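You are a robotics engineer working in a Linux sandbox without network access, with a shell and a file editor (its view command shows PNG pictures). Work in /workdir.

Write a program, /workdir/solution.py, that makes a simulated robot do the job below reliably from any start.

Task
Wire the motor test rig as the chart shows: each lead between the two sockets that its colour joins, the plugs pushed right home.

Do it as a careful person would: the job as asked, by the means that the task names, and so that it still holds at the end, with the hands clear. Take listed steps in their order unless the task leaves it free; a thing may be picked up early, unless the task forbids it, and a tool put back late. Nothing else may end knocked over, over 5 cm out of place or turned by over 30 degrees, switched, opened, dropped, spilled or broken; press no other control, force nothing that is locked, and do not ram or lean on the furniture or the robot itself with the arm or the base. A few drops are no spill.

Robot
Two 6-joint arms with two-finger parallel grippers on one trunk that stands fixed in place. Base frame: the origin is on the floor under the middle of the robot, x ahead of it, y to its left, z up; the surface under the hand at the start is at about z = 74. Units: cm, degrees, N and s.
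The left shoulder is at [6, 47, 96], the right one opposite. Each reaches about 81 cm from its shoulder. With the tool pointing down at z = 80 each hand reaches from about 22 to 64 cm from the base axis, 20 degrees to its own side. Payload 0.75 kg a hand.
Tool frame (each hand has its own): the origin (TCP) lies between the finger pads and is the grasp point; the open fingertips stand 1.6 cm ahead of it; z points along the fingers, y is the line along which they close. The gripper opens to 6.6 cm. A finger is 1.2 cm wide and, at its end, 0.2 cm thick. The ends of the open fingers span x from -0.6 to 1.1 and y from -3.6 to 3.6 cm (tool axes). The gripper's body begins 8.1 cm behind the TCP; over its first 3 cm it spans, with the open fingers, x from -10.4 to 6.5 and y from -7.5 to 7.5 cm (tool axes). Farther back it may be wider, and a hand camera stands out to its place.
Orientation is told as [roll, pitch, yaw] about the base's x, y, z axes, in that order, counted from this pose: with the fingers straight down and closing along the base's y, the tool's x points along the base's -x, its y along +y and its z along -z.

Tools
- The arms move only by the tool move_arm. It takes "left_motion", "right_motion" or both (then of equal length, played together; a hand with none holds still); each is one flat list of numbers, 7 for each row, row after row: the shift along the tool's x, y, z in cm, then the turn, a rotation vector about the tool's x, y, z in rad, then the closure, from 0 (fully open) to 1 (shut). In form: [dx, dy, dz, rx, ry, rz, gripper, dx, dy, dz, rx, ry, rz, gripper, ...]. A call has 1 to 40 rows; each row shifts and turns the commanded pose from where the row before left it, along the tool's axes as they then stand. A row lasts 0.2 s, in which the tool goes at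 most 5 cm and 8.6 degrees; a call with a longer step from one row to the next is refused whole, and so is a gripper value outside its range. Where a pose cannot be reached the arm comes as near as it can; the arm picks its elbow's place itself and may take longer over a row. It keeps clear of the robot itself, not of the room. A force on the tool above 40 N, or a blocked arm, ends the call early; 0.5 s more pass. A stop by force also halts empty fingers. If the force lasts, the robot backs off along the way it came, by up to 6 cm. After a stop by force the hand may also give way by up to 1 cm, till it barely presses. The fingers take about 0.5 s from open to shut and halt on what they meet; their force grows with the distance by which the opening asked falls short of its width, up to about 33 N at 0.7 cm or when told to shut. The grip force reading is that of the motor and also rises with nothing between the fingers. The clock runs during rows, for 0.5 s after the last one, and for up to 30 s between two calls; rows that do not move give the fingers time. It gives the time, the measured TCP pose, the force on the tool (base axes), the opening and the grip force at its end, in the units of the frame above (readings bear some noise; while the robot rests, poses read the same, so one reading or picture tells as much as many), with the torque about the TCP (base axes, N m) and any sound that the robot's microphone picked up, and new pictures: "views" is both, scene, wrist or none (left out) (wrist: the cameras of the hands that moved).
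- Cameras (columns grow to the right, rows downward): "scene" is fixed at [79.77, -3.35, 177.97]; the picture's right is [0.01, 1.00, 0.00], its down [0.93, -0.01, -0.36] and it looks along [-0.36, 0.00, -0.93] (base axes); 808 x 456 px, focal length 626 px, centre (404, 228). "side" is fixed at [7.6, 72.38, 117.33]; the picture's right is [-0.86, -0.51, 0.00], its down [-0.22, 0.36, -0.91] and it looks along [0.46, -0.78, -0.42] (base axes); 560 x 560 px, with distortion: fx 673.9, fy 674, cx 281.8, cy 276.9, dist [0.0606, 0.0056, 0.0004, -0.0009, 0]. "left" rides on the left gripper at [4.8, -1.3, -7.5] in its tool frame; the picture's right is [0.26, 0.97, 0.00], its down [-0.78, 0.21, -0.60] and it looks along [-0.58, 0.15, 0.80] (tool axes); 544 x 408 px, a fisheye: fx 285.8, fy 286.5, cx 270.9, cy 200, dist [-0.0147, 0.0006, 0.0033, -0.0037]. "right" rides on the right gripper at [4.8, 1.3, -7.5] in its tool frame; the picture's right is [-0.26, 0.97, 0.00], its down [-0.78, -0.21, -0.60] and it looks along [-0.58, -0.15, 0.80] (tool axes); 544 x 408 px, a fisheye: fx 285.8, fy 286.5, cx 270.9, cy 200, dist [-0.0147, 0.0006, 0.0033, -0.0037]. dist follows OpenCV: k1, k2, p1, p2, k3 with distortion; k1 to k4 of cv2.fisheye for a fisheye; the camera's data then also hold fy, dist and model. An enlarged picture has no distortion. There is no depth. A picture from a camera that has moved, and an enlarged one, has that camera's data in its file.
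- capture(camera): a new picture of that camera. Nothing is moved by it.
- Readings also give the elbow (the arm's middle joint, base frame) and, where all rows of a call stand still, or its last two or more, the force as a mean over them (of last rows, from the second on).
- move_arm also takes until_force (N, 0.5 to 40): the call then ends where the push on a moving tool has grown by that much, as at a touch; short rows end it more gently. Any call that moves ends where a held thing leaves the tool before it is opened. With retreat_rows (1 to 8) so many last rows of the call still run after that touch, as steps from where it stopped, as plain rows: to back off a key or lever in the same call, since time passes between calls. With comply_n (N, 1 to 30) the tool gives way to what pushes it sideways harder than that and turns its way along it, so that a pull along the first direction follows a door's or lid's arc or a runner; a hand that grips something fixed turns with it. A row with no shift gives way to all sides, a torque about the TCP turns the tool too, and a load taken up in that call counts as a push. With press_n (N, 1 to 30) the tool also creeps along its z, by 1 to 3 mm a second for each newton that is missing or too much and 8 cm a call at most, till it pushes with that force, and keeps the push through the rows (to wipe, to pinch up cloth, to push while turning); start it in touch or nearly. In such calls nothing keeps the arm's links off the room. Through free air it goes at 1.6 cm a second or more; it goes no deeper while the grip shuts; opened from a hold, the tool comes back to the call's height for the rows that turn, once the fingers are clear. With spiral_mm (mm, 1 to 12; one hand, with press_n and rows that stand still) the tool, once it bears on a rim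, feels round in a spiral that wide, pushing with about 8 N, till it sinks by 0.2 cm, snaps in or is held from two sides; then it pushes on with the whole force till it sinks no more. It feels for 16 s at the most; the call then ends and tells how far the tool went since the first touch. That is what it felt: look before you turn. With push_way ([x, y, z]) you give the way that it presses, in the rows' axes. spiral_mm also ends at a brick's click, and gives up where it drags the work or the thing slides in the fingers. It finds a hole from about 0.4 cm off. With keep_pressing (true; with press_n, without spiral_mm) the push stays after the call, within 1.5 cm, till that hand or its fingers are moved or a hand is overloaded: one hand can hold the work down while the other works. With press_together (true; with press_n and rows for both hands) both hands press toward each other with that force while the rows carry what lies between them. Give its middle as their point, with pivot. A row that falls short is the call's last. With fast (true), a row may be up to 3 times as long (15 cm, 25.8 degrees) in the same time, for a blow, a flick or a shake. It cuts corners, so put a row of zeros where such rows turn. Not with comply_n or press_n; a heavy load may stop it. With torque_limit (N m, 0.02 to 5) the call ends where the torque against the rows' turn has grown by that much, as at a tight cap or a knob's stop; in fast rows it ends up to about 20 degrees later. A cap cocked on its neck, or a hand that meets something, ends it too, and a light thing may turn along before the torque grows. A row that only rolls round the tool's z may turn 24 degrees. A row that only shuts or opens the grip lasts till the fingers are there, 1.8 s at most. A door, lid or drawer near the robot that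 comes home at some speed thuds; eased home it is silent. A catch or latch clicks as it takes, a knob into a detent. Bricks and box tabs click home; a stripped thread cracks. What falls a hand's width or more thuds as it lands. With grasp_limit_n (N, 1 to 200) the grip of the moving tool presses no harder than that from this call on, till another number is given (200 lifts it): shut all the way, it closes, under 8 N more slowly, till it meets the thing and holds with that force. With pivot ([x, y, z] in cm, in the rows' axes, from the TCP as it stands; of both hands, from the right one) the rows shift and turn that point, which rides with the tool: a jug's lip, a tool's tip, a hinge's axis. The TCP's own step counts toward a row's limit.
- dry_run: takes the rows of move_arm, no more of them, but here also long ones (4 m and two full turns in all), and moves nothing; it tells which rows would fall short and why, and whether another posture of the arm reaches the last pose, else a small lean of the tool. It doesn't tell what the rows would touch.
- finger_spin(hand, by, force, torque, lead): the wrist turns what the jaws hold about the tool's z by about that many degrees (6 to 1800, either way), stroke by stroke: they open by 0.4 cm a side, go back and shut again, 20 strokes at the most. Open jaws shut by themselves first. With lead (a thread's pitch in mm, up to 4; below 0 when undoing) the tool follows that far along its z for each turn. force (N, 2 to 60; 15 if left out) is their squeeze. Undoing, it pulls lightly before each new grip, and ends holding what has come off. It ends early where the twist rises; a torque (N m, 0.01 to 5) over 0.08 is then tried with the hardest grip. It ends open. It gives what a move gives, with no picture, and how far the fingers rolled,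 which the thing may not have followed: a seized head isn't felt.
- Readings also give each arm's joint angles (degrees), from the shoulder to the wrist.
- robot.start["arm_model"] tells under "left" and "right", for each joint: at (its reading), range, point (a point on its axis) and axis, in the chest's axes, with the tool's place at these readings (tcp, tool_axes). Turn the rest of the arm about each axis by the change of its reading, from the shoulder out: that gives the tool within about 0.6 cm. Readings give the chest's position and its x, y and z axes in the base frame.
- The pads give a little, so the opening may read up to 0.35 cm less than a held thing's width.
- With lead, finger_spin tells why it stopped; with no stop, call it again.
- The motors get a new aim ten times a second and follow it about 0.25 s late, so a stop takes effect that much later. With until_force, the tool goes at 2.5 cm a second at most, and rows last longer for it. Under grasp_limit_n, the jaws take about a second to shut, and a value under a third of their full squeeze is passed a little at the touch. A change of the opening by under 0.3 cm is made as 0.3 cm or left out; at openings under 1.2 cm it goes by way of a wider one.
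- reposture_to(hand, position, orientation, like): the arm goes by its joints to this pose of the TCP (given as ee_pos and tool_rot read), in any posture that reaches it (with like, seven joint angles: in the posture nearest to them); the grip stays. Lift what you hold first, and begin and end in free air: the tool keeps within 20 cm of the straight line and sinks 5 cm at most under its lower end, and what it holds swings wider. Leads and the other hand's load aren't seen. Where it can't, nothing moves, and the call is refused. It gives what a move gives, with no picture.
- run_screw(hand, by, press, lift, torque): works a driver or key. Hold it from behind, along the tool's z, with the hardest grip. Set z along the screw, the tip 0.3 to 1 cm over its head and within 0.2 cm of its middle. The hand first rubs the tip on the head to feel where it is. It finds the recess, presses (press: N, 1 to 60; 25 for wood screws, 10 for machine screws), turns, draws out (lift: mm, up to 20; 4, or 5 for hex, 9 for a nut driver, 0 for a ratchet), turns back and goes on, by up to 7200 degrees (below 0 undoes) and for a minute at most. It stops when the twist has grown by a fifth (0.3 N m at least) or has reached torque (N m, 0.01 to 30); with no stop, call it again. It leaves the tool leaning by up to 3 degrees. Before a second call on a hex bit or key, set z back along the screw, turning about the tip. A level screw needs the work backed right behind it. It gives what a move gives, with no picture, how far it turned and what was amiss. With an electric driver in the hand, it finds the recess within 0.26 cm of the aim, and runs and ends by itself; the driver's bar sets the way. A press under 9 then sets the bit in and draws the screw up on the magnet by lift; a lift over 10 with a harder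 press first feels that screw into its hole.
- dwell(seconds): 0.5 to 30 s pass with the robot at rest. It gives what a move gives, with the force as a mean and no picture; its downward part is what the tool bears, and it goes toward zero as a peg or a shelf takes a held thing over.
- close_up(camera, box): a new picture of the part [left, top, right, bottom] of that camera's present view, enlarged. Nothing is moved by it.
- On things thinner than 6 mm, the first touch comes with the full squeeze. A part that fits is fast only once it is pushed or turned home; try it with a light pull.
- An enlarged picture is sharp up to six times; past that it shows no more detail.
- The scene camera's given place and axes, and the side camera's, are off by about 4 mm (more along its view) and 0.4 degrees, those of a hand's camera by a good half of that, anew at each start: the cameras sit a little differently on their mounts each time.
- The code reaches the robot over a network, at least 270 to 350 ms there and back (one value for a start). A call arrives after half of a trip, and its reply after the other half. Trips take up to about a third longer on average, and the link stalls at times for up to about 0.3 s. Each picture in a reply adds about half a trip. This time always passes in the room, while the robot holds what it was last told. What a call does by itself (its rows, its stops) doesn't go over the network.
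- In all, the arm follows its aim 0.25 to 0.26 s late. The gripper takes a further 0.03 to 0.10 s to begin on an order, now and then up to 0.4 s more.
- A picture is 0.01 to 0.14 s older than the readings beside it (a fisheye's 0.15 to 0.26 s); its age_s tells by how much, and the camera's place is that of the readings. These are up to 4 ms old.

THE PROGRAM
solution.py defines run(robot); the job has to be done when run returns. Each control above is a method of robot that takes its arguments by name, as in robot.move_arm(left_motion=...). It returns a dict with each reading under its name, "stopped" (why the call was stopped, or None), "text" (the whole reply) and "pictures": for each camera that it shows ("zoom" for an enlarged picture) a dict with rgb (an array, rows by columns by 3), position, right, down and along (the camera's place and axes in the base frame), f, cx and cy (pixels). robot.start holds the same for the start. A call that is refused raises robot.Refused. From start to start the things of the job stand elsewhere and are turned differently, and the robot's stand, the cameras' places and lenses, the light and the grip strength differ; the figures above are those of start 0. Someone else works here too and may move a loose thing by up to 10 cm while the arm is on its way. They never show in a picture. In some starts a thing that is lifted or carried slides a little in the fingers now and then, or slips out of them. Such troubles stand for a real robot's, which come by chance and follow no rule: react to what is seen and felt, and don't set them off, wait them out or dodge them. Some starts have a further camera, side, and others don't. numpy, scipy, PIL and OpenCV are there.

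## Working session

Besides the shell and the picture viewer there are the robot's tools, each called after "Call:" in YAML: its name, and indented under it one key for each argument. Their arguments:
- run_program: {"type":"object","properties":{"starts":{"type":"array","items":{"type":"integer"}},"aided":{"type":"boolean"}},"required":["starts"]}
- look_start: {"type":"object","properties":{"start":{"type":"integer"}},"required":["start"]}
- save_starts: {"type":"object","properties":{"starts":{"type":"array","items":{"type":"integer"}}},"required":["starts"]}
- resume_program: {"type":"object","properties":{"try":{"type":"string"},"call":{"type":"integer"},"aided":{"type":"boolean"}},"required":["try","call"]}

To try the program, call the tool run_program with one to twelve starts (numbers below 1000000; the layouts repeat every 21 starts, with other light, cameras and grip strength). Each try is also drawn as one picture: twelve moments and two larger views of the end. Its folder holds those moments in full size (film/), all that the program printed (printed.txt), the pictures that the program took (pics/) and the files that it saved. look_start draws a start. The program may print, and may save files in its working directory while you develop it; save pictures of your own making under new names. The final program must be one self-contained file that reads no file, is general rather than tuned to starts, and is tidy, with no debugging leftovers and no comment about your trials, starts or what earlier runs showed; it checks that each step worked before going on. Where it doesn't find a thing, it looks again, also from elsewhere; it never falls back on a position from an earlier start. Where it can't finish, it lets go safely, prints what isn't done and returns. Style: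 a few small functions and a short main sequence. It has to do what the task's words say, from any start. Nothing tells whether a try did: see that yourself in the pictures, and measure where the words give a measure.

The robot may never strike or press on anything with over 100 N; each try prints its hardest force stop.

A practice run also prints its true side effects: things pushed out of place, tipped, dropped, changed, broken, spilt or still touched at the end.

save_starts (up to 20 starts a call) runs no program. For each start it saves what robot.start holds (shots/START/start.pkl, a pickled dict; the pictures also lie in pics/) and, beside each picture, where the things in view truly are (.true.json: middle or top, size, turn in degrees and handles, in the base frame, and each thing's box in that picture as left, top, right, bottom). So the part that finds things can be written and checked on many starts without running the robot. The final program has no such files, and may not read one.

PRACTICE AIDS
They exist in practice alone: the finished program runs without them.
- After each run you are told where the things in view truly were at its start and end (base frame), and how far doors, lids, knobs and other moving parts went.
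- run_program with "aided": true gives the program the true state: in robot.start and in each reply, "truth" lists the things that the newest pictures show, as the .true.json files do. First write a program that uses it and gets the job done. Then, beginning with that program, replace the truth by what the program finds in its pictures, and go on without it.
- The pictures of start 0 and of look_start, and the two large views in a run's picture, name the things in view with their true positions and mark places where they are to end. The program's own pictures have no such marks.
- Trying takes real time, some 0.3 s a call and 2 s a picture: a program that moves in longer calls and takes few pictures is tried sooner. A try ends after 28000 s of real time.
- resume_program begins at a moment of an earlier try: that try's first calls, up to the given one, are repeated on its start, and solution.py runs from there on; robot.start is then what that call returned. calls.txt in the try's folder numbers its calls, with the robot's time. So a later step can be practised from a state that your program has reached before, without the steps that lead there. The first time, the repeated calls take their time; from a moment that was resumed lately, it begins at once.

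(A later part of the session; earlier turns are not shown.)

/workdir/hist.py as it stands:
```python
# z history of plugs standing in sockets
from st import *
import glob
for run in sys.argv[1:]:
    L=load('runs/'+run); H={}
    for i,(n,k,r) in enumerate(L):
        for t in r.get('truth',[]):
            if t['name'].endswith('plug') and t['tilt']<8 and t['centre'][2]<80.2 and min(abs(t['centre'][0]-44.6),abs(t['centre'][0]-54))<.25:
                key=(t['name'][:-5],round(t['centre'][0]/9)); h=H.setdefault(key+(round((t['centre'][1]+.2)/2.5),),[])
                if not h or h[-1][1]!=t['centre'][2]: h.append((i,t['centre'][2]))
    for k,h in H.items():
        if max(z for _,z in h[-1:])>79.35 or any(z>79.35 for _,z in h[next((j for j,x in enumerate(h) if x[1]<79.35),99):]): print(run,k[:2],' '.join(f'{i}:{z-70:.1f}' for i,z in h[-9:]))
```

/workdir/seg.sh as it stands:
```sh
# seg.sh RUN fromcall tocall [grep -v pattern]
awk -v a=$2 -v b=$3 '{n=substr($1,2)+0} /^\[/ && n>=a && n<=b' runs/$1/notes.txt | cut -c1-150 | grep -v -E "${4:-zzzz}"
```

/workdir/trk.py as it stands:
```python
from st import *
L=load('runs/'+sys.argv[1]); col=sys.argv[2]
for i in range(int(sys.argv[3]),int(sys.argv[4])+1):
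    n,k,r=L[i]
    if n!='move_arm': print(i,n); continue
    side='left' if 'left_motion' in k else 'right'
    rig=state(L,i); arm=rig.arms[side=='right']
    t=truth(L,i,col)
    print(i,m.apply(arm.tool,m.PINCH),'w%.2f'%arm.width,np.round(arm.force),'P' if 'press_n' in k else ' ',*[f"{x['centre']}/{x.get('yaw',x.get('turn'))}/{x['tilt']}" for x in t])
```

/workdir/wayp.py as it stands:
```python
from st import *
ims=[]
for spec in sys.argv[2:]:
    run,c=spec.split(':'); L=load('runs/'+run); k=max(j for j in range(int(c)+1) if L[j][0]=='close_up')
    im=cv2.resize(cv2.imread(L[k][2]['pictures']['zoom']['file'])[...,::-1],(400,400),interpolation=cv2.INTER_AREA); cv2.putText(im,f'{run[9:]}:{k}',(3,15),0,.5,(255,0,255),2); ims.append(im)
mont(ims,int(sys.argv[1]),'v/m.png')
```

```bash
cd /workdir && python3 hist.py $(ls runs|grep ^029); sh seg.sh 029_start9 420 700 "settle|bear|  cross" | cut -c1-140
```

```text
029_start13 ('black', 6) 444:9.7 454:9.8 455:9.7 456:9.4 459:9.5 467:9.4 471:9.5 481:9.4 539:9.5
029_start15 ('black', 6) 490:9.3 492:9.4 494:9.3 497:9.5 507:9.6 572:9.7 580:9.8 581:9.7 582:9.3
029_start17 ('blue', 6) 503:9.3 511:9.2 512:9.3 543:9.7 615:9.9 617:9.8 628:9.9 630:9.7 631:9.3
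029_start17 ('blue', 5) 374:9.8 376:9.3 386:9.2 390:9.3 396:9.2 401:9.3 411:9.2 417:9.3 428:9.4
029_start17 ('black', 6) 783:9.4 784:9.3 1284:9.4 1305:9.3 1306:9.4
029_start2 ('red', 6) 800:9.8 802:9.3 859:9.4 860:9.6 1003:9.7 1014:9.8 1016:9.7 1017:9.3
029_start3 ('black', 6) 445:9.9 447:9.8 448:9.7 450:9.8 460:9.4
029_start9 ('green', 6) 495:9.5 514:9.6 516:9.5 518:9.4 521:9.5 529:9.4 533:9.5 539:9.6 541:10.1
[421] gap SUPPLY_- black 0.68 0.34 [54.34 -7.15 78.15] [ 0.  -0.1 -0. ] [-0.17 -0.01  0.  ] T[54.0, -7.2, 79.3]/1
[421] DONE SUPPLY - T[54.0, -7.2, 79.3]/1
[428] plugs green 1.13[49.1  4.9 74.6] 1.12[48.2  9.1 74.6] 0.42[52.   9.2 74.6]
[434] inspect 1.06 [0.86 0.68 0.81] [49.12  4.57 73.9 ] [9.43 4.3 ] T[48.2, 4.2, 74.6]/90
[434] MOVE METER COM left (47.5,4.4,74.5)@7 [ 18.   0. -95.] 1.16 (37.5,-0.3,74.5)@15 lay out
[438] near 1.1 0.79 [47.11  4.51 74.48] [-0.02  0.19  0.37] [ 0.05 -0.33  5.11]
[445] grip 1.09 [0.21 0.01 0.08] T[48.1, 4.2, 74.6]/90
[457] inspect 1.1 [0.84 0.76 0.78] [39.3   0.31 74.35] [11.    4.85] T[38.5, 0.1, 74.6]/90
[457] MOVE METER COM right (37.7,0.1,74.5)@9 [ -0.   0. -95.] 0.91 (32.6,4.7,74.5)@-75 turn
[462] near 1.11 0.85 [37.85  0.16 74.52] [ 0.02  0.07 -0.13] [ 0.86 -0.9  -1.77]
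[466] grip 1.06 [-0.21  0.11  0.24] T[38.5, 0.2, 74.6]/90
[474] turned 1.12 [ 0.05 -0.21 -0.49] [-0.08 -1.21  3.24] T[32.5, 2.7, 75.0]/104
[475] regrip 1.07 T[32.3, 3.1, 74.6]/88
[478] held 0.82 1.07 [0.08 0.08 0.03] [-0.51 -2.49  0.01] T[32.3, 3.1, 78.4]/87
[478] seat METER COM 0.6 10.0
[480] held 0.69 1.07 [0.07 0.   0.1 ] [-0.18 -2.48 -0.09] T[53.7, -12.4, 89.0]/2
[485] held 0.67 1.06 [0.15 0.04 0.04] [ 0.12 -1.7   0.08] T[54.5, -13.0, 80.8]/2
[485] way 0.82 [0.26 0.7  0.  ] [-0.01  0.04  0.02] T[54.5, -13.0, 80.8]/2
[493] spiral [ 0.1   0.07 -1.04] [-2.  -1.6  3.3] T[54.1, -12.4, 79.8]/2
[500] gap METER_COM green 0.53 0.38 [ 54.35 -12.06  78.13] [-0.05 -0.02  0.22] [0.53 0.06 0.  ] T[54.0, -12.4, 79.5]/1
[501] regrasp 0 1.03 [ 0.01  0.04 -1.33] T[54.0, -12.3, 79.5]/1
[513] gap METER_COM green 0.64 0.32 [ 54.35 -12.06  78.13] [-0.09 -0.02  0.2 ] [0.42 0.04 0.  ] T[54.0, -12.4, 79.5]/1
[514] regrasp 0 1.03 [ 0.04  0.02 -1.09] T[54.0, -12.4, 79.6]/1
[525] gap METER_COM green 0.59 0.31 [ 54.35 -12.06  78.13] [-0.13 -0.02  0.19] [0.37 0.03 0.  ] T[54.0, -12.4, 79.5]/1
[526] regrasp 0 1.03 [ 0.1   0.05 -1.22] T[54.0, -12.4, 79.5]/1
[536] gap METER_COM green 0.62 0.3 [ 54.35 -12.06  78.13] [-0.11 -0.02  0.22] [0.44 0.05 0.  ] T[54.0, -12.4, 79.5]/1
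[537] regrasp 0 1.03 [ 0.05 -0.   -1.38] T[54.0, -12.4, 79.5]/1
[543] PULLED -2.98 1.04 T[54.9, -11.1, 83.9]/5
[545] held 0.76 1.04 [ 0.53 -0.01 -0.09] [ 1.23  5.03 -0.17] T[55.0, -11.2, 91.0]/4
[545] side [-1.79  3.01  0.  ] -0.26
[552] held 0.52 1.04 [ 0.58  0.   -0.25] [ 0.11  7.63 -0.24] T[54.4, -13.4, 81.4]/21
[562] spiral [-0.64 -0.63 -1.33] [2.2 1.3 1.5] T[53.1, -13.1, 79.6]/30
[572] gap METER_COM green 0.39 0.36 [ 53.58 -12.81  78.13] [-0.01 -0.04  0.29] [-0.16  0.74  0.  ] T[52.9, -13.2, 79.4]/44
[572] DONE METER COM T[52.9, -13.2, 79.4]/44
[579] plugs green 1.05[43.2  2.5 74.6] 0.49[43.2 -1.5 75.6] 0.37[ 42.9 -10.3  75.6]
[585] inspect 1.1 [0.72 0.88 0.75] [43.    2.52 74.63] [-86.23  10.16] T[42.8, 2.8, 74.8]/76
[585] MOVE SPEED LOW left (42.9,4.1,74.4)@-87 [  -0.    0. -110.] 1.52 (34.6,-2.1,74.5)@-30 lay out
[590] near 1.05 0.65 [42.73  3.94 74.41] [ 0.01 -0.15 -0.12] [ 0.52 -0.9  -4.16]
[594] grip 1.04 [-0.24  0.26 -0.19] T[43.0, 2.8, 75.0]/76
[606] inspect 1.13 [0.68 0.7  0.8 ] [35.8  -2.09 74.16] [-59.69   3.69] T[35.3, -1.7, 74.6]/90
[606] MOVE SPEED LOW right (35.0,-0.7,74.3)@-60 [ -0.   0. -80.] 1.12 (36.0,4.7,74.5)@-90 turn
[610] near 1.14 0.69 [35.09 -0.67 74.31] [0.05 0.06 0.  ] [  2.49   0.18 -11.02]
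[617] grip 1.03 [-0.24  0.2   0.07] T[35.4, -1.6, 74.6]/91
[625] turned 1.12 [ 0.03 -0.2   0.05] [ 0.91 -0.7   1.29] T[35.6, 3.7, 75.2]/110
[626] regrip 1.04 T[35.7, 3.9, 74.7]/90
[629] held 0.81 1.04 [0.22 0.03 0.  ] [ 1.06 -0.43 -0.35] T[35.6, 3.8, 78.5]/90
[629] seat SPEED LOW 1.53 -20.0
[631] held 0.8 1.04 [ 0.37  0.03 -0.04] [ 0.97 -0.43 -0.69] T[44.8, -17.8, 88.6]/3
[636] held 0.8 1.04 [ 0.34 -0.    0.02] [ 1.26 -0.46 -0.95] T[44.5, -18.4, 80.8]/2
[636] way 0.88 [0.06 0.77 0.  ] [ 0.12  0.05 -0.04] T[44.5, -18.4, 80.8]/2
[645] spiral [ 0.05  0.02 -1.03] [ 0.4 12.   3.8] T[44.7, -17.7, 79.8]/4
[653] gap SPEED_LOW green 0.63 0.62 [ 44.95 -17.26  78.19] [0.01 0.   0.59] [1.59 0.2  0.  ] T[44.6, -17.6, 79.9]/1
[654] regrasp 0 1.04 [ 0.07  0.02 -1.2 ] T[44.6, -17.6, 79.9]/1
[664] gap SPEED_LOW green 0.62 0.4 [ 44.95 -17.26  78.19] [-0.01  0.04 -0.07] [-0.1  -0.03  0.  ] T[44.6, -17.6, 79.3]/0
[664] DONE SPEED LOW T[44.6, -17.6, 79.3]/0
[671] plugs green 0.43[ 42.  -17.1  74.6] 0.40[ 51.5 -13.   75.6] 0.38[ 48.2 -12.5  75.6]
[677] inspect 0.46 [0.43 0.47 0.41] [ 41.64 -17.92  75.72] [ 65.11 -15.  ] T[44.6, -17.6, 79.3]/0
[683] inspect 0.25 [0.27 0.49 0.59] [ 50.11 -12.59  76.11] [-17.11  -1.37] T[48.2, -14.5, 75.8]/90
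[689] inspect 1.01 [0.73 0.79 0.65] [ 49.22 -14.35  75.71] [-8.37  4.19] T[48.2, -14.5, 75.8]/90
[689] MOVE METER COM right (47.7,-14.1,75.4)@-9 [162.   0.  70.] -0.9 (35.2,1.5,74.5)@-60 lay out
[693] STOP stopped in row 3 (right hand): the force on the tool passed its limit at 45 N (the reading
[693] SETBACK stopped in row 3 (right hand): the force on the tool passed its limit at 45 N (the readings are from after the stop); the comm
[698] plugs green 0.42[ 42.  -17.9  74.6] 0.38[ 51.5 -13.   75.6] 0.37[ 48.2 -12.5  75.6]
```

```bash
cd /workdir && grep -H -E "PULLED|side|DONE" runs/029_start{12,15,17,2,9}/notes.txt | grep -B1 -A2 PULLED | cut -c1-130; python3 wayp.py 4 029_start9:485 029_start9:500 029_start9:536 029_start9:552 029_start12:810 029_start12:870 029_start15:360 029_start15:410 029_start17:216 029_start17:270 029_start2:790 029_start2:850
```

```text
runs/029_start12/notes.txt:[768] DONE SUPPLY + T[54.0, 1.8, 79.3]/0
runs/029_start12/notes.txt:[880] PULLED -4.82 1.05 T[44.6, -4.4, 79.3]/0
runs/029_start12/notes.txt:[882] side [0.03 3.5  0.  ] 1.52
runs/029_start12/notes.txt:[915] DONE SWITCH IN T[44.6, 0.0, 79.3]/0
--
runs/029_start15/notes.txt:[317] DONE SPEED WIPER T[44.6, -16.6, 79.3]/0
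runs/029_start15/notes.txt:[437] PULLED -2.13 1.04 T[55.4, -22.3, 82.8]/5
runs/029_start15/notes.txt:[439] side [ 0.04 -3.5   0.  ] 1.4
runs/029_start15/notes.txt:[509] PULLED -1.05 1.02 T[54.8, -22.5, 81.7]/3
runs/029_start15/notes.txt:[511] side [-0.04  3.5   0.  ] 0.86
runs/029_start15/notes.txt:[590] DONE MOTOR - T[54.0, -22.8, 79.3]/0
--
runs/029_start17/notes.txt:[175] DONE METER A T[54.0, -10.0, 79.3]/0
runs/029_start17/notes.txt:[285] PULLED -3.34 1.02 T[55.1, -12.5, 83.9]/9
runs/029_start17/notes.txt:[287] side [-1.74  3.04  0.  ] 1.28
runs/029_start17/notes.txt:[302] DONE MOTOR + T[52.6, -14.3, 79.4]/30
runs/029_start17/notes.txt:[430] PULLED -1.98 1.04 T[45.5, -10.6, 82.3]/4
runs/029_start17/notes.txt:[432] side [-3.03  1.76  0.  ] 1.53
runs/029_start17/notes.txt:[545] PULLED -3.15 1.02 T[55.3, -13.0, 83.6]/6
runs/029_start17/notes.txt:[547] side [-3.5   0.01  0.  ] 0.96
runs/029_start17/notes.txt:[642] DONE MOTOR + T[54.0, -14.2, 79.3]/1
--
runs/029_start2/notes.txt:[757] DONE SPEED LOW T[44.6, -12.6, 79.3]/1
runs/029_start2/notes.txt:[862] PULLED -5.31 1.04 T[54.0, -2.2, 79.3]/0
runs/029_start2/notes.txt:[864] side [-0.1  3.5  0. ] 1.52
runs/029_start2/notes.txt:[1028] DONE SUPPLY + T[54.0, 1.8, 79.3]/1
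--
runs/029_start9/notes.txt:[421] DONE SUPPLY - T[54.0, -7.2, 79.3]/1
runs/029_start9/notes.txt:[543] PULLED -2.98 1.04 T[54.9, -11.1, 83.9]/5
runs/029_start9/notes.txt:[545] side [-1.79  3.01  0.  ] -0.26
runs/029_start9/notes.txt:[572] DONE METER COM T[52.9, -13.2, 79.4]/44
```

View /workdir/v/m.png

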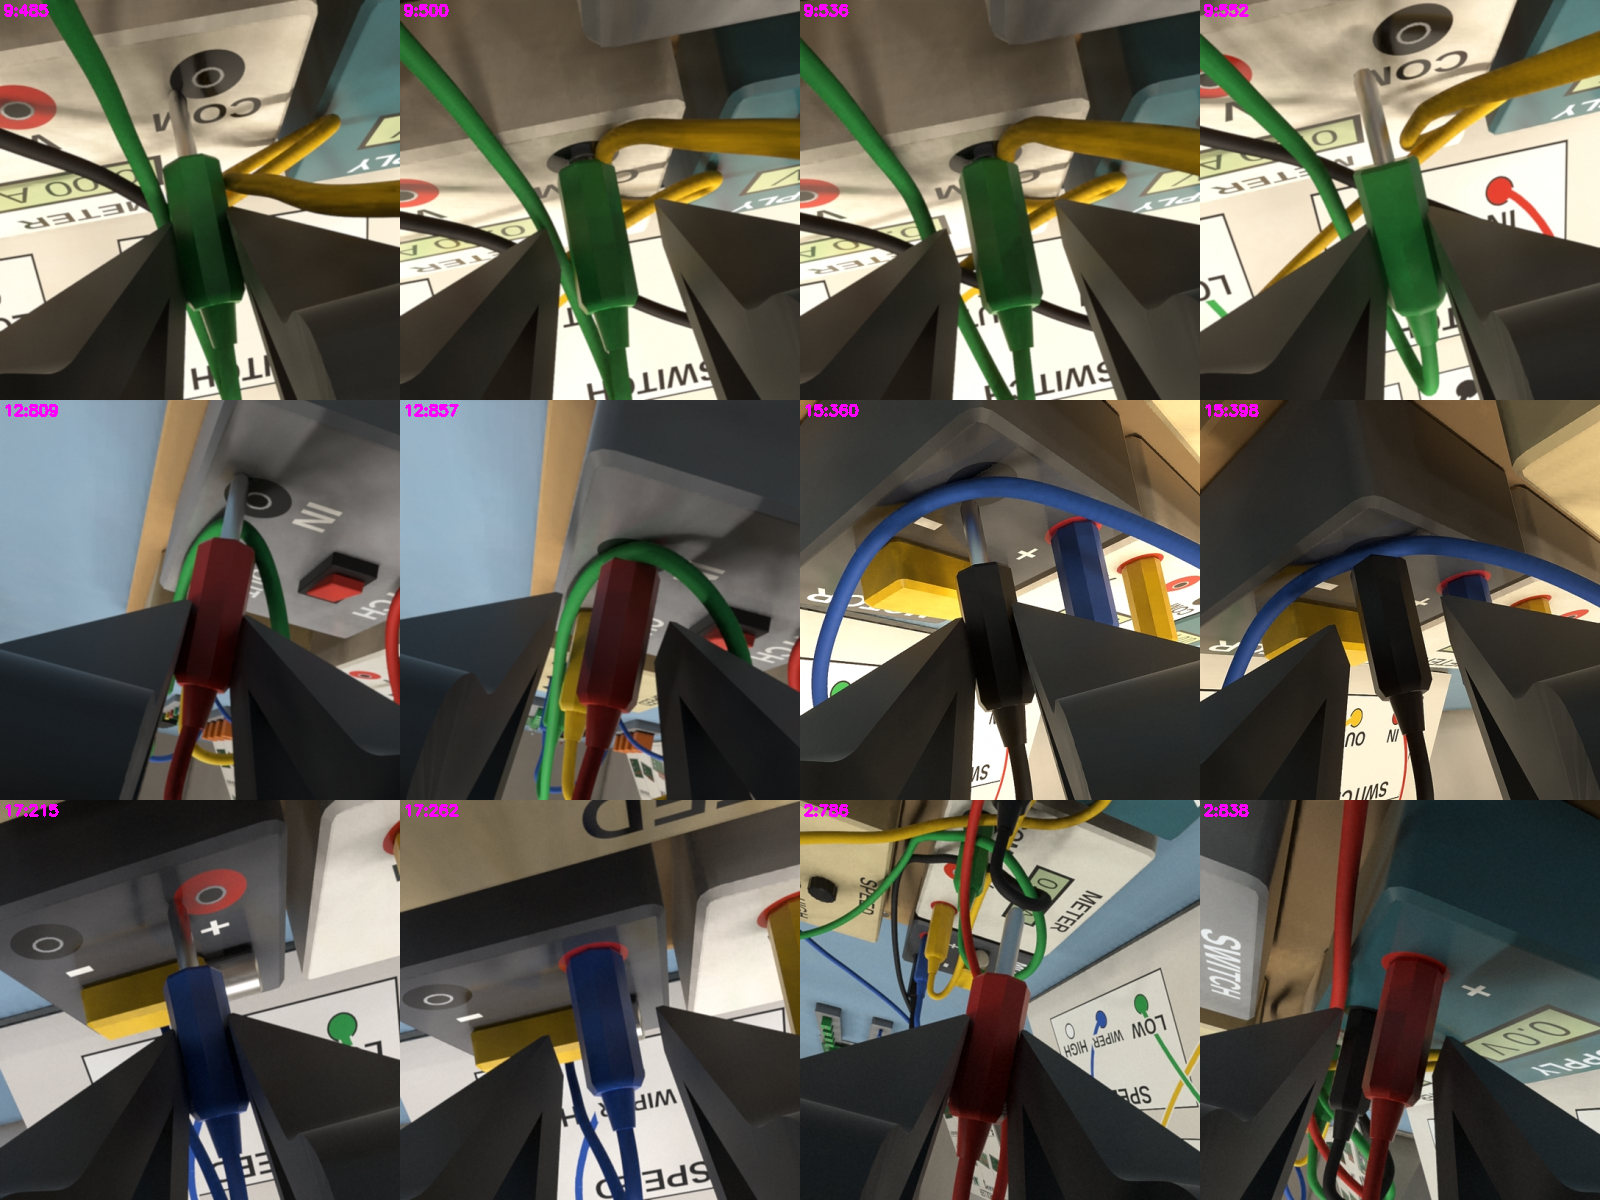

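```bash
cd /workdir && sh seg.sh 029_start17 205 305 "settle|bear|  cross" | cut -c1-140; echo; sh seg.sh 029_start2 780 865 "settle|bear|  cross" | cut -c1-140
```

```text
[205] turned 1.12 [-0.05 -0.19 -0.04] [-0.41 -0.03  0.4 ] T[36.3, -35.9, 74.8]/97
[206] regrip 1.02 T[36.3, -35.8, 74.6]/90
[209] held 0.82 1.02 [ 0.17  0.05 -0.1 ] [ 0.87 -1.2  -0.48] T[36.0, -36.0, 78.8]/91
[209] seat MOTOR + 1.11 -0.0
[211] held 0.7 1.02 [ 0.32  0.06 -0.24] [ 1.06 -1.67 -0.76] T[53.9, -14.5, 88.0]/2
[215] held 0.79 1.02 [ 0.41  0.03 -0.26] [ 0.88 -1.09 -0.92] T[54.1, -15.0, 80.8]/2
[215] way 0.85 [-0.09  0.73  0.  ] [ 0.22  0.13 -0.15] T[54.1, -15.0, 80.8]/2
[226] spiral [-0.11  0.01 -1.2 ] [ 0.3 -7.7 10.8] T[54.0, -14.2, 79.7]/1
[235] gap MOTOR_+ blue 0.63 0.33 [ 52.95 -14.36  78.3 ] [-0.05  0.04  0.04] [-0.06 -0.02  0.  ] T[54.0, -14.2, 79.3]/1
[236] regrasp 0 1.02 [ 0.02  0.03 -0.92] T[54.0, -14.2, 79.3]/1
[246] gap MOTOR_+ blue 0.6 0.34 [ 52.95 -14.36  78.3 ] [-0.02  0.09  0.03] [-0.05 -0.02  0.  ] T[54.0, -14.2, 79.3]/1
[247] regrasp 0 1.02 [ 0.06  0.03 -1.18] T[54.0, -14.2, 79.3]/1
[262] gap MOTOR_+ blue 0.61 0.33 [ 52.95 -14.36  78.3 ] [-0.02  0.05  0.04] [-0.03 -0.02  0.  ] T[54.0, -14.2, 79.3]/1
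[263] regrasp 0 1.02 [-0.02 -0.09 -1.19] T[54.0, -14.2, 79.3]/1
[278] gap MOTOR_+ blue 0.63 0.34 [ 52.95 -14.36  78.3 ] [0.   0.06 0.05] [-0.01 -0.02  0.  ] T[54.0, -14.2, 79.3]/1
[279] regrasp 0 1.02 [-0.1  -0.04 -1.27] T[54.0, -14.2, 79.3]/1
[285] PULLED -3.34 1.02 T[55.1, -12.5, 83.9]/9
[287] held 0.77 1.02 [0.4  0.02 0.29] [ 1.69  8.05 -0.27] T[54.7, -12.7, 90.7]/10
[287] side [-1.74  3.04  0.  ] 1.28
[293] held 0.77 1.02 [1.16 0.04 0.04] [ 2.34 15.82 -0.92] T[53.9, -15.3, 81.4]/28
[297] spiral [-1.1  -0.25 -1.7 ] [-1.9 -0.5  1.7] T[52.7, -14.5, 79.4]/31
[302] gap MOTOR_+ blue 0.24 0.22 [ 51.83 -14.62  78.3 ] [-0.02  0.09  0.2 ] [-0.55 -0.19  0.  ] T[52.6, -14.3, 79.4]/30
[302] DONE MOTOR + T[52.6, -14.3, 79.4]/30

[782] grip 1.04 [ 0.03 -0.24  0.11] T[40.8, 27.6, 74.6]/92
[784] held 0.82 1.04 [ 0.03 -0.04 -0.03] [ 0.56 -0.53  0.32] T[40.8, 27.6, 78.9]/92
[784] seat SUPPLY + 1.52 -80.0
[786] held 0.8 1.04 [ 0.13 -0.08 -0.08] [ 0.48 -0.07  0.91] T[53.8, 1.4, 88.8]/3
[791] held 0.66 1.04 [ 0.31 -0.09 -0.15] [ 0.34 -0.29  1.1 ] T[53.8, 2.4, 80.8]/2
[791] way 0.48 [-0.73  0.16  0.  ] [ 0.27 -0.06  0.  ] T[53.8, 2.4, 80.8]/2
[800] spiral [-0.01 -0.01 -1.  ] [-2.6  1.6  1.7] T[54.0, 1.7, 79.8]/1
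[808] gap SUPPLY_+ red 0.63 0.33 [54.02  2.97 78.15] [ 0.07  0.07 -0.07] [-0.31  0.04  0.  ] T[54.0, 1.8, 79.3]/1
[809] regrasp 0 1.04 [ 0.07  0.08 -1.17] T[53.9, 1.8, 79.3]/2
[813] STOP stopped in row 6 (left hand): the held thing left the tool; the commanded pose is now the 
[826] gap SUPPLY_+ red 0.63 0.35 [54.02  2.97 78.15] [0.03 0.14 0.08] [-0.05  0.03  0.  ] T[54.0, 1.8, 79.3]/1
[827] regrasp 0 1.06 [ 0.01  0.06 -0.85] T[53.9, 1.8, 79.3]/2
[831] STOP stopped in row 4 (left hand): the force on the tool passed its limit at 40 N (the readings
[838] gap SUPPLY_+ red 0.64 0.36 [54.02  2.97 78.15] [0.05 0.14 0.08] [-0.07 -0.    0.  ] T[54.0, 1.8, 79.3]/1
[839] regrasp 0 1.04 [ 0.06 -0.01 -1.1 ] T[54.0, 1.8, 79.3]/1
[855] gap SUPPLY_+ red 0.62 0.33 [54.02  2.97 78.15] [0.03 0.17 0.08] [-0.13  0.04  0.  ] T[54.0, 1.8, 79.3]/1
[856] regrasp 0 1.04 [ 0.08 -0.11 -0.56] T[54.0, 1.8, 79.3]/1
[862] PULLED -5.31 1.04 T[54.0, -2.2, 79.3]/0
[864] held 0.64 1.04 [ 0.46 -0.13  1.08] [0.79 0.42 1.17] T[55.5, 0.8, 91.2]/12
[864] side [-0.1  3.5  0. ] 1.52
```

```bash
cd /workdir && python3 trk.py 029_start17 blue 279 298 | cut -c1-150; python3 trk.py 029_start9 green 537 563 | cut -c1-150; python3 trk.py 029_start15 black 430 470 | cut -c1-150
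```

```text
279 [ 52.9  -14.35  80.18] w1.02 [ 2.  3. -1.]   [54.0, -14.2, 79.3]/-90.0/1 [43.9, -22.4, 74.6]/-75.0/90
280 [ 52.92 -14.35  80.19] w1.02 [1. 0. 0.]   [54.0, -14.2, 79.3]/-90.0/1 [43.9, -22.4, 74.6]/-75.0/90
281 [ 52.97 -14.33  80.24] w1.02 [ 2.  2. -7.]   [54.0, -14.2, 79.3]/-90.0/1 [43.9, -22.4, 74.6]/-75.0/90
282 [ 53.13 -14.27  80.53] w1.02 [  0.   2. -17.]   [54.1, -14.1, 79.5]/-90.0/3 [43.9, -22.4, 74.6]/-75.0/90
283 [ 53.54 -14.17  81.18] w1.02 [  1.   1. -14.]   [54.4, -14.1, 80.2]/-88.0/9 [43.9, -22.4, 74.6]/-75.0/90
284 [ 54.19 -12.77  84.57] w1.02 [ 1.  0. -5.]   [55.0, -12.6, 83.6]/-88.0/9 [44.0, -22.4, 74.6]/-73.0/87
285 [ 54.27 -12.65  84.78] w1.02 [ 2.  3. -2.]   [55.1, -12.5, 83.9]/-88.0/9 [44.0, -22.4, 74.6]/-73.0/87
286 [ 53.93 -12.78  91.66] w1.02 [ 1.  1. -5.]   [54.7, -12.7, 90.7]/-88.0/10 [44.2, -22.4, 74.9]/-41.0/74
287 close_up
288 [ 52.02 -10.87  85.7 ] w1.02 [1. 1. 2.]   [53.0, -10.7, 84.8]/-89.0/3 [44.3, -22.1, 74.9]/-58.0/74
289 [ 51.31 -11.6   82.12] w1.02 [0. 0. 3.]   [52.2, -11.4, 81.2]/-89.0/4 [44.4, -22.1, 74.7]/-64.0/82
290 [ 52.  -13.8  80.4] w1.02 [-1.  8. -5.]   [52.7, -13.5, 79.5]/-87.0/12 [44.6, -21.9, 74.8]/-70.0/82
291 [ 54.79 -17.46  81.8 ] w1.02 [ 4.  5. -5.]   [55.1, -17.3, 81.0]/-92.0/28 [45.0, -21.7, 74.6]/-76.0/90
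292 [ 53.52 -15.51  82.26] w1.02 [ 6.  6. -6.]   [53.9, -15.3, 81.4]/-90.0/28 [45.0, -21.7, 74.6]/-76.0/90
293 close_up
294 [ 53.75 -14.32  83.64] w1.02 [0. 0. 2.]   [54.3, -14.1, 82.8]/-90.0/20 [45.1, -22.1, 74.6]/-76.0/90
295 [ 53.4  -14.64  81.95] w1.02 [-4. -4.  3.]   [53.9, -14.4, 81.1]/-91.0/20 [45.1, -22.1, 74.6]/-76.0/90
296 [ 53.45 -14.59  81.96] w1.02 [-4. -5.  3.]   [54.0, -14.4, 81.2]/-91.0/20 [45.1, -22.1, 74.6]/-76.0/90
297 [ 52.42 -14.73  80.06] w1.02 [-2. -0.  2.] P [52.7, -14.5, 79.4]/-89.0/31 [45.2, -21.6, 74.6]/-77.0/90
298 [ 52.42 -14.74  80.06] w1.02 [0. 0. 1.]   [52.7, -14.5, 79.4]/-89.0/31 [45.2, -21.6, 74.6]/-77.0/90
537 [ 54.41 -12.07  79.89] w1.03 [ 0. -1.  1.]   [43.5, 4.0, 74.7]/-5.0/82 [54.0, -12.4, 79.5]/-126.0/1
538 [ 54.42 -12.06  79.89] w1.03 [-2. -0.  3.]   [43.5, 4.0, 74.7]/-5.0/82 [54.0, -12.4, 79.5]/-126.0/1
539 [ 54.41 -12.04  79.92] w1.03 [-1.  1. -7.]   [43.5, 4.0, 74.7]/-5.0/82 [54.0, -12.4, 79.6]/-126.0/1
540 [ 54.42 -12.    79.99] w1.03 [ -2.  -1. -10.]   [43.5, 4.0, 74.7]/-5.0/82 [54.0, -12.4, 79.6]/-125.0/1
541 [ 54.63 -11.98  80.43] w1.04 [ -1.   0. -14.]   [43.5, 4.0, 74.7]/-5.0/82 [54.1, -12.3, 80.1]/-124.0/3
542 [ 55.62 -11.02  84.22] w1.04 [-1.  2. -4.]   [43.2, 3.1, 74.8]/0.0/79 [55.1, -11.4, 83.8]/-123.0/5
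543 [ 55.39 -10.79  84.25] w1.04 [ 2.  2. -2.]   [43.2, 3.1, 74.8]/1.0/79 [54.9, -11.1, 83.9]/-123.0/5
544 [ 55.58 -10.81  91.41] w1.04 [ 1.  0. -4.]   [42.5, 2.6, 74.8]/16.0/75 [55.0, -11.2, 91.0]/-123.0/4
545 close_up
546 [53.04 -9.04 84.7 ] w1.03 [1. 0. 2.]   [42.6, 2.5, 74.9]/9.0/75 [52.5, -9.3, 84.3]/-124.0/4
547 [52.73 -9.49 81.2 ] w1.03 [-1. -2.  4.]   [42.8, 2.8, 74.8]/1.0/76 [52.2, -9.8, 80.8]/-124.0/4
548 [52.78 -9.29 81.17] w1.03 [-5. -6.  3.]   [42.8, 2.8, 74.8]/1.0/76 [52.2, -9.6, 80.8]/-124.0/4
549 [ 53.14 -10.7   80.28] w1.03 [ 0.  9. -5.]   [42.8, 2.8, 74.8]/1.0/76 [52.6, -11.1, 79.9]/-122.0/5
550 [ 56.82 -15.58  81.65] w1.04 [ 5.  4. -6.]   [42.8, 2.8, 74.8]/1.0/76 [56.0, -15.9, 81.3]/-130.0/21
551 [ 55.2  -13.05  81.71] w1.04 [ 3.  2. -3.]   [42.8, 2.8, 74.8]/1.0/76 [54.4, -13.4, 81.4]/-127.0/21
552 close_up
553 [ 54.73 -11.94  82.34] w1.04 [-5. -4.  3.]   [42.8, 2.8, 74.8]/1.0/76 [54.0, -12.3, 82.0]/-127.0/18
554 [ 54.73 -11.9   82.  ] w1.04 [-2. -2.  4.]   [42.8, 2.8, 74.8]/1.0/76 [54.0, -12.3, 81.6]/-127.0/18
555 [ 54.82 -11.89  81.85] w1.04 [0. 0. 2.]   [42.8, 2.8, 74.8]/1.0/76 [54.0, -12.3, 81.5]/-127.0/18
556 [ 54.7  -12.03  81.59] w1.04 [1. 1. 4.]   [42.8, 2.8, 74.8]/1.0/76 [53.9, -12.4, 81.2]/-127.0/18
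557 [ 54.51 -12.19  81.29] w1.04 [1. 1. 2.]   [42.8, 2.8, 74.8]/1.0/76 [53.7, -12.6, 80.9]/-127.0/18
558 [ 54.52 -12.23  81.27] w1.04 [-1. -1.  2.]   [42.8, 2.8, 74.8]/1.0/76 [53.8, -12.6, 80.9]/-127.0/18
559 [ 54.52 -12.23  81.23] w1.04 [-3. -3.  2.]   [42.8, 2.8, 74.8]/1.0/76 [53.8, -12.6, 80.9]/-127.0/18
560 [ 54.53 -12.29  81.17] w1.04 [-5. -5.  3.]   [42.8, 2.8, 74.8]/1.0/76 [53.8, -12.7, 80.8]/-127.0/18
561 [ 54.69 -12.15  81.22] w1.04 [-5. -5.  3.]   [42.8, 2.8, 74.8]/1.0/76 [53.9, -12.5, 80.9]/-127.0/18
562 [ 54.04 -12.75  79.77] w1.03 [2. 1. 2.] P [42.8, 2.8, 74.8]/1.0/76 [53.1, -13.1, 79.6]/-122.0/30
563 [ 53.92 -12.84  79.59] w1.03 [ 0. -1. 10.]   [42.8, 2.8, 74.8]/1.0/76 [53.0, -13.2, 79.4]/-121.0/30
430 [ 53.97 -22.91  80.1 ] w2.22 [ 0. -1. -5.]   [54.0, -22.8, 79.5]/-30.0/0 [46.2, -35.3, 74.6]/114.0/90
431 close_up
432 [ 54.   -22.88  80.17] w1.02 [-0.  0. -0.]   [54.0, -22.8, 79.5]/-30.0/0 [46.2, -35.3, 74.6]/115.0/90
433 [ 53.99 -22.87  80.18] w1.02 [ 2. -0. -1.]   [54.0, -22.8, 79.6]/-30.0/0 [46.2, -35.3, 74.6]/114.0/90
434 [ 54.04 -22.85  80.21] w1.02 [-1. -1. -6.]   [54.0, -22.8, 79.6]/-30.0/1 [46.2, -35.3, 74.6]/114.0/90
435 [ 54.21 -22.7   80.64] w1.04 [ -3.  -1. -11.]   [54.1, -22.7, 80.1]/-31.0/4 [46.2, -35.3, 74.6]/103.0/90
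436 [ 55.29 -22.16  83.29] w1.04 [ 4.  1. -5.]   [55.2, -22.2, 82.7]/-31.0/5 [46.2, -35.3, 74.6]/-48.0/90
437 [ 55.48 -22.24  83.43] w1.04 [ 3.  1. -1.]   [55.4, -22.3, 82.8]/-31.0/5 [46.2, -35.3, 74.6]/-48.0/90
438 [ 55.47 -22.5   90.45] w1.04 [ 1.  1. -4.]   [55.4, -22.5, 89.9]/-32.0/5 [46.4, -35.2, 74.8]/23.0/75
439 close_up
440 [ 54.61 -25.83  84.65] w1.04 [1. 1. 3.]   [54.5, -25.9, 84.1]/-31.0/6 [46.6, -35.1, 74.6]/-28.0/90
441 [ 53.87 -26.19  81.81] w1.04 [ 1. -0.  2.]   [53.8, -26.2, 81.2]/-31.0/7 [46.6, -35.1, 74.6]/83.0/90
442 [ 53.61 -22.06  81.45] w1.04 [-6. -3.  3.]   [53.5, -22.1, 80.8]/-32.0/7 [46.6, -35.0, 74.6]/-57.0/90
443 [ 53.92 -21.78  81.63] w1.04 [-5. -2.  3.]   [53.8, -21.8, 81.0]/-32.0/7 [46.6, -35.0, 74.6]/-58.0/90
444 close_up
445 [ 54.32 -22.45  81.91] w1.04 [1. 1. 2.]   [54.3, -22.5, 81.3]/-32.0/4 [46.6, -35.1, 74.6]/-57.0/90
446 [ 53.89 -22.72  81.51] w1.04 [3. 1. 0.]   [53.8, -22.7, 80.9]/-32.0/4 [46.6, -35.1, 74.6]/-53.0/90
447 [ 53.83 -22.75  81.45] w1.04 [ 3.  1. -0.]   [53.8, -22.8, 80.9]/-32.0/4 [46.6, -35.1, 74.6]/-53.0/90
448 [ 53.8  -22.8   81.44] w1.04 [1. 1. 1.]   [53.8, -22.8, 80.8]/-32.0/4 [46.6, -35.1, 74.6]/-53.0/90
449 [ 53.8  -22.8   81.44] w1.04 [-2.  1.  0.]   [53.7, -22.8, 80.8]/-32.0/4 [46.6, -35.1, 74.6]/-53.0/90
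450 [ 53.88 -22.89  81.48] w1.04 [-4. -1.  2.]   [53.8, -22.9, 80.9]/-32.0/4 [46.6, -35.1, 74.6]/-53.0/90
451 [ 53.9  -22.89  81.49] w1.04 [-4. -2.  1.]   [53.8, -22.9, 80.9]/-32.0/5 [46.6, -35.1, 74.6]/-53.0/90
452 [ 54.01 -22.86  81.6 ] w1.04 [-5. -1.  0.]   [54.0, -22.9, 81.0]/-32.0/4 [46.6, -35.1, 74.6]/-53.0/90
453 [ 53.99 -22.77  80.33] w1.04 [-2. -1.  2.] P [54.0, -22.8, 79.8]/-31.0/1 [46.6, -35.1, 74.6]/-52.0/90
454 [ 53.97 -22.77  80.35] w1.04 [0. 1. 9.]   [54.0, -22.8, 79.8]/-31.0/1 [46.6, -35.1, 74.6]/-52.0/90
455 [ 53.95 -22.83  80.06] w1.04 [ 6.  3. 15.]   [54.0, -22.8, 79.5]/-31.0/1 [46.6, -35.1, 74.6]/-50.0/90
456 [ 53.94 -22.88  80.03] w1.02 [-2. -1.  5.]   [53.9, -22.8, 79.5]/-31.0/1 [46.6, -35.1, 74.6]/-48.0/90
457 [ 53.92 -22.88  80.02] w2.22 [-0. -0.  1.]   [54.0, -22.8, 79.5]/-31.0/0 [46.7, -35.1, 74.6]/-47.0/90
458 [ 53.23 -23.19  78.71] w2.22 [ 0.  0. -3.]   [54.0, -22.8, 79.5]/-31.0/0 [46.7, -35.1, 74.6]/-47.0/90
459 [ 53.73 -23.07  79.81] w2.22 [ 1.  1. -6.]   [54.0, -22.8, 79.5]/-31.0/0 [46.7, -35.1, 74.6]/-47.0/90
460 [ 53.84 -22.96  80.03] w2.22 [ 1.  0. -5.]   [54.0, -22.8, 79.5]/-31.0/0 [46.7, -35.1, 74.6]/-47.0/90
461 close_up
462 [ 53.91 -22.92  80.08] w1.02 [ 2. -1.  0.]   [54.0, -22.8, 79.5]/-31.0/1 [46.7, -35.1, 74.6]/-49.0/90
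463 [ 53.93 -22.93  80.09] w1.02 [2. 1. 4.]   [54.0, -22.8, 79.5]/-31.0/1 [46.7, -35.1, 74.6]/-49.0/90
464 [ 53.92 -22.93  79.95] w1.02 [ 3.  2. 14.]   [54.0, -22.8, 79.4]/-31.0/1 [46.7, -35.1, 74.6]/-48.0/90
465 [ 53.95 -22.95  80.13] w1.02 [-2.  0.  8.]   [54.0, -22.8, 79.6]/-31.0/0 [46.7, -35.1, 74.6]/-47.0/90
466 [ 53.94 -22.94  80.14] w1.02 [-2.  0.  4.]   [54.0, -22.8, 79.6]/-31.0/0 [46.7, -35.1, 74.6]/-48.0/90
467 [ 53.9  -22.95  80.13] w2.22 [-1. -0.  0.]   [54.0, -22.8, 79.6]/-31.0/0 [46.7, -35.1, 74.6]/-48.0/90
468 [ 54.03 -22.77  80.46] w2.22 [1. 0. 3.]   [54.0, -22.8, 79.6]/-31.0/0 [46.7, -35.1, 74.6]/-48.0/90
469 [ 53.87 -22.87  80.29] w2.22 [2. 2. 2.]   [54.0, -22.8, 79.6]/-31.0/0 [46.7, -35.1, 74.6]/-48.0/90
470 close_up
```

```bash
cd /workdir && grep -H "gap MOTOR_-" runs/029_start*/notes.txt | cut -c6-150; python3 wayp.py 4 029_start3:440 029_start3:468 029_start13:437 029_start13:492 029_start17:775 029_start17:791 029_start2:423 029_start12:387; cat t_order.py
```

```text
029_start11/notes.txt:[447] gap MOTOR_- black 0.58 0.32 [ 54.05 -17.33  78.2 ] [-0.04 -0.09 -0.02] [-0.16 -0.05  0.  ] T[54.0, -17.8, 79.3]/1
029_start12/notes.txt:[371] gap MOTOR_- black 0.68 0.44 [ 53.6  -23.49  78.26] [-0.02 -0.09  0.46] [0.85 0.11 0.  ] T[54.0, -22.8, 79.7]/0
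029_start12/notes.txt:[387] gap MOTOR_- black 0.63 0.31 [ 53.6  -23.49  78.26] [-0.04 -0.12 -0.07] [-0.34 -0.06  0.  ] T[54.0, -22.8, 79.2]/0
029_start13/notes.txt:[452] gap MOTOR_- black 0.67 0.23 [ 53.57 -18.2   78.23] [-0.04 -0.06  0.46] [0.89 0.08 0.  ] T[54.0, -17.8, 79.7]/0
029_start13/notes.txt:[463] gap MOTOR_- black 0.57 0.22 [ 53.57 -18.2   78.23] [0.08 0.15 0.16] [0.53 0.01 0.  ] T[54.0, -17.8, 79.5]/1
029_start13/notes.txt:[478] gap MOTOR_- black 0.67 0.26 [ 53.57 -18.2   78.23] [-0.02 -0.1   0.25] [0.44 0.05 0.  ] T[54.0, -17.8, 79.5]/0
029_start13/notes.txt:[492] gap MOTOR_- black 0.66 0.27 [ 53.57 -18.2   78.23] [-0.02 -0.06  0.22] [0.34 0.04 0.  ] T[54.0, -17.8, 79.4]/1
029_start15/notes.txt:[384] gap MOTOR_- black 0.58 0.18 [ 53.93 -22.8   78.15] [0.06 0.15 0.42] [0.08 0.1  0.  ] T[54.0, -22.8, 79.7]/0
029_start15/notes.txt:[398] gap MOTOR_- black 0.58 0.2 [ 53.93 -22.8   78.15] [0.08 0.22 0.22] [0.11 0.14 0.  ] T[54.0, -22.8, 79.5]/0
029_start15/notes.txt:[414] gap MOTOR_- black 0.59 0.18 [ 53.93 -22.8   78.15] [0.07 0.18 0.19] [-0.05  0.12  0.  ] T[54.0, -22.8, 79.5]/0
029_start15/notes.txt:[431] gap MOTOR_- black 0.6 0.21 [ 53.93 -22.8   78.15] [0.14 0.23 0.19] [0.12 0.14 0.  ] T[54.0, -22.8, 79.5]/0
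029_start15/notes.txt:[461] gap MOTOR_- black 0.67 0.31 [ 53.82 -22.89  78.15] [0.06 0.01 0.26] [0.43 0.05 0.  ] T[54.0, -22.8, 79.5]/0
029_start15/notes.txt:[470] gap MOTOR_- black 0.61 0.41 [ 53.82 -22.89  78.15] [0.16 0.25 0.27] [0.67 0.01 0.  ] T[54.0, -22.8, 79.6]/0
029_start15/notes.txt:[487] gap MOTOR_- black 0.61 0.26 [ 53.82 -22.89  78.15] [0.1  0.13 0.14] [ 0.19 -0.02  0.  ] T[54.0, -22.9, 79.5]/2
029_start15/notes.txt:[504] gap MOTOR_- black 0.67 0.27 [ 53.82 -22.89  78.15] [ 0.05 -0.03  0.26] [0.31 0.03 0.  ] T[54.0, -22.9, 79.5]/2
029_start15/notes.txt:[579] gap MOTOR_- black 0.72 0.5 [ 54.07 -22.79  78.16] [ 0.   -0.02  0.44] [1.03 0.12 0.  ] T[54.0, -22.8, 79.7]/0
029_start15/notes.txt:[590] gap MOTOR_- black 0.64 0.31 [ 54.07 -22.79  78.16] [-0.04 -0.16 -0.09] [-0.35 -0.07  0.  ] T[54.0, -22.8, 79.3]/0
029_start17/notes.txt:[791] gap MOTOR_- black 0.66 0.33 [ 53.31 -18.18  78.32] [-0.08 -0.06  0.01] [-0.07 -0.03  0.  ] T[54.0, -17.8, 79.3]/1
029_start2/notes.txt:[399] gap MOTOR_- black 0.74 0.41 [ 54.64 -22.31  78.26] [-0.01 -0.05  0.56] [1.4  0.18 0.  ] T[54.0, -22.8, 79.9]/0
029_start2/notes.txt:[409] gap MOTOR_- black 0.72 0.31 [ 54.64 -22.31  78.26] [ 0.01 -0.02  0.41] [1.08 0.13 0.  ] T[54.0, -22.8, 79.8]/0
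029_start2/notes.txt:[423] gap MOTOR_- black 0.65 0.29 [ 54.64 -22.31  78.26] [-0.02 -0.1  -0.08] [-0.33 -0.04  0.  ] T[54.0, -22.8, 79.3]/1
029_start3/notes.txt:[457] gap MOTOR_- black 0.7 0.45 [ 53.69 -18.41  78.16] [-0.   -0.15  0.54] [1.16 0.14 0.  ] T[54.0, -17.8, 79.8]/0
029_start3/notes.txt:[468] gap MOTOR_- black 0.66 0.35 [ 53.69 -18.41  78.16] [ 0.01 -0.15  0.2 ] [0.28 0.03 0.  ] T[54.0, -17.8, 79.4]/1
029_start7/notes.txt:[374] gap MOTOR_- black 0.71 0.37 [ 54.51 -17.76  78.12] [ 0.01 -0.06  0.53] [1.22 0.13 0.  ] T[54.0, -17.8, 79.8]/0
029_start7/notes.txt:[388] gap MOTOR_- black 0.63 0.29 [ 54.51 -17.76  78.12] [-0.06 -0.15 -0.02] [-0.35 -0.08  0.  ] T[54.0, -17.8, 79.3]/1
029_start8/notes.txt:[347] gap MOTOR_- black 0.65 0.31 [ 54.06 -13.57  78.26] [-0.07 -0.06 -0.05] [-0.33 -0.06  0.  ] T[54.0, -12.8, 79.3]/1
029_start9/notes.txt:[362] gap MOTOR_- black 0.58 0.21 [ 54.38 -27.73  78.16] [ 0.04  0.14 -0.09] [-0.07 -0.14  0.  ] T[54.0, -27.8, 79.3]/1
from st import *
import itertools
SIGHT=np.array([(4.8,-1.3,-7.5),(4.8,1.3,-7.5),(2.8,0,-1.5)])
m.HAND=np.vstack([m.HAND]+[np.linspace(a,b,8) for a,b in itertools.combinations(SIGHT,2)])
N={'OUT':'SWITCH OUT','A':'METER A','COM':'METER COM','LOW':'SPEED LOW','M+':'MOTOR +','WIP':'SPEED WIPER','M-':'MOTOR -','S-':'SUPPLY -','S+':'SUPPLY +','IN':'SWITCH IN'}
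rigs=[]
for s in (9,0,3):
    L=load(f'runs/027_start{s}'); r=state(L,40); r.mishaps=[]; rigs.append(r); print(s,r.T[:2,3],np.degrees(m.rotvec(r.T))[2].round())
for order in sys.argv[1:]:
    print(order); done=[]
    for n in order.split():
        out=[]
        for rig in rigs:
            rig.plugged={N[d]:1 for d in done}
            for arm in rig.arms:
                v=[(m.merit(rig,arm,m.pose(m.leaning(h,0),rig.socket(N[n]))@m.inv(m.hold())),h) for h in range(-130,131,10)]
                b=max(v); out.append(f"{arm.side[0]}{b[0]:5.1f}@{b[1]:<4d}({sum(x>.45 for x,_ in v):2d})")
            out.append('|')
        print(f'  {n:4s}',*out); done.append(n)
```

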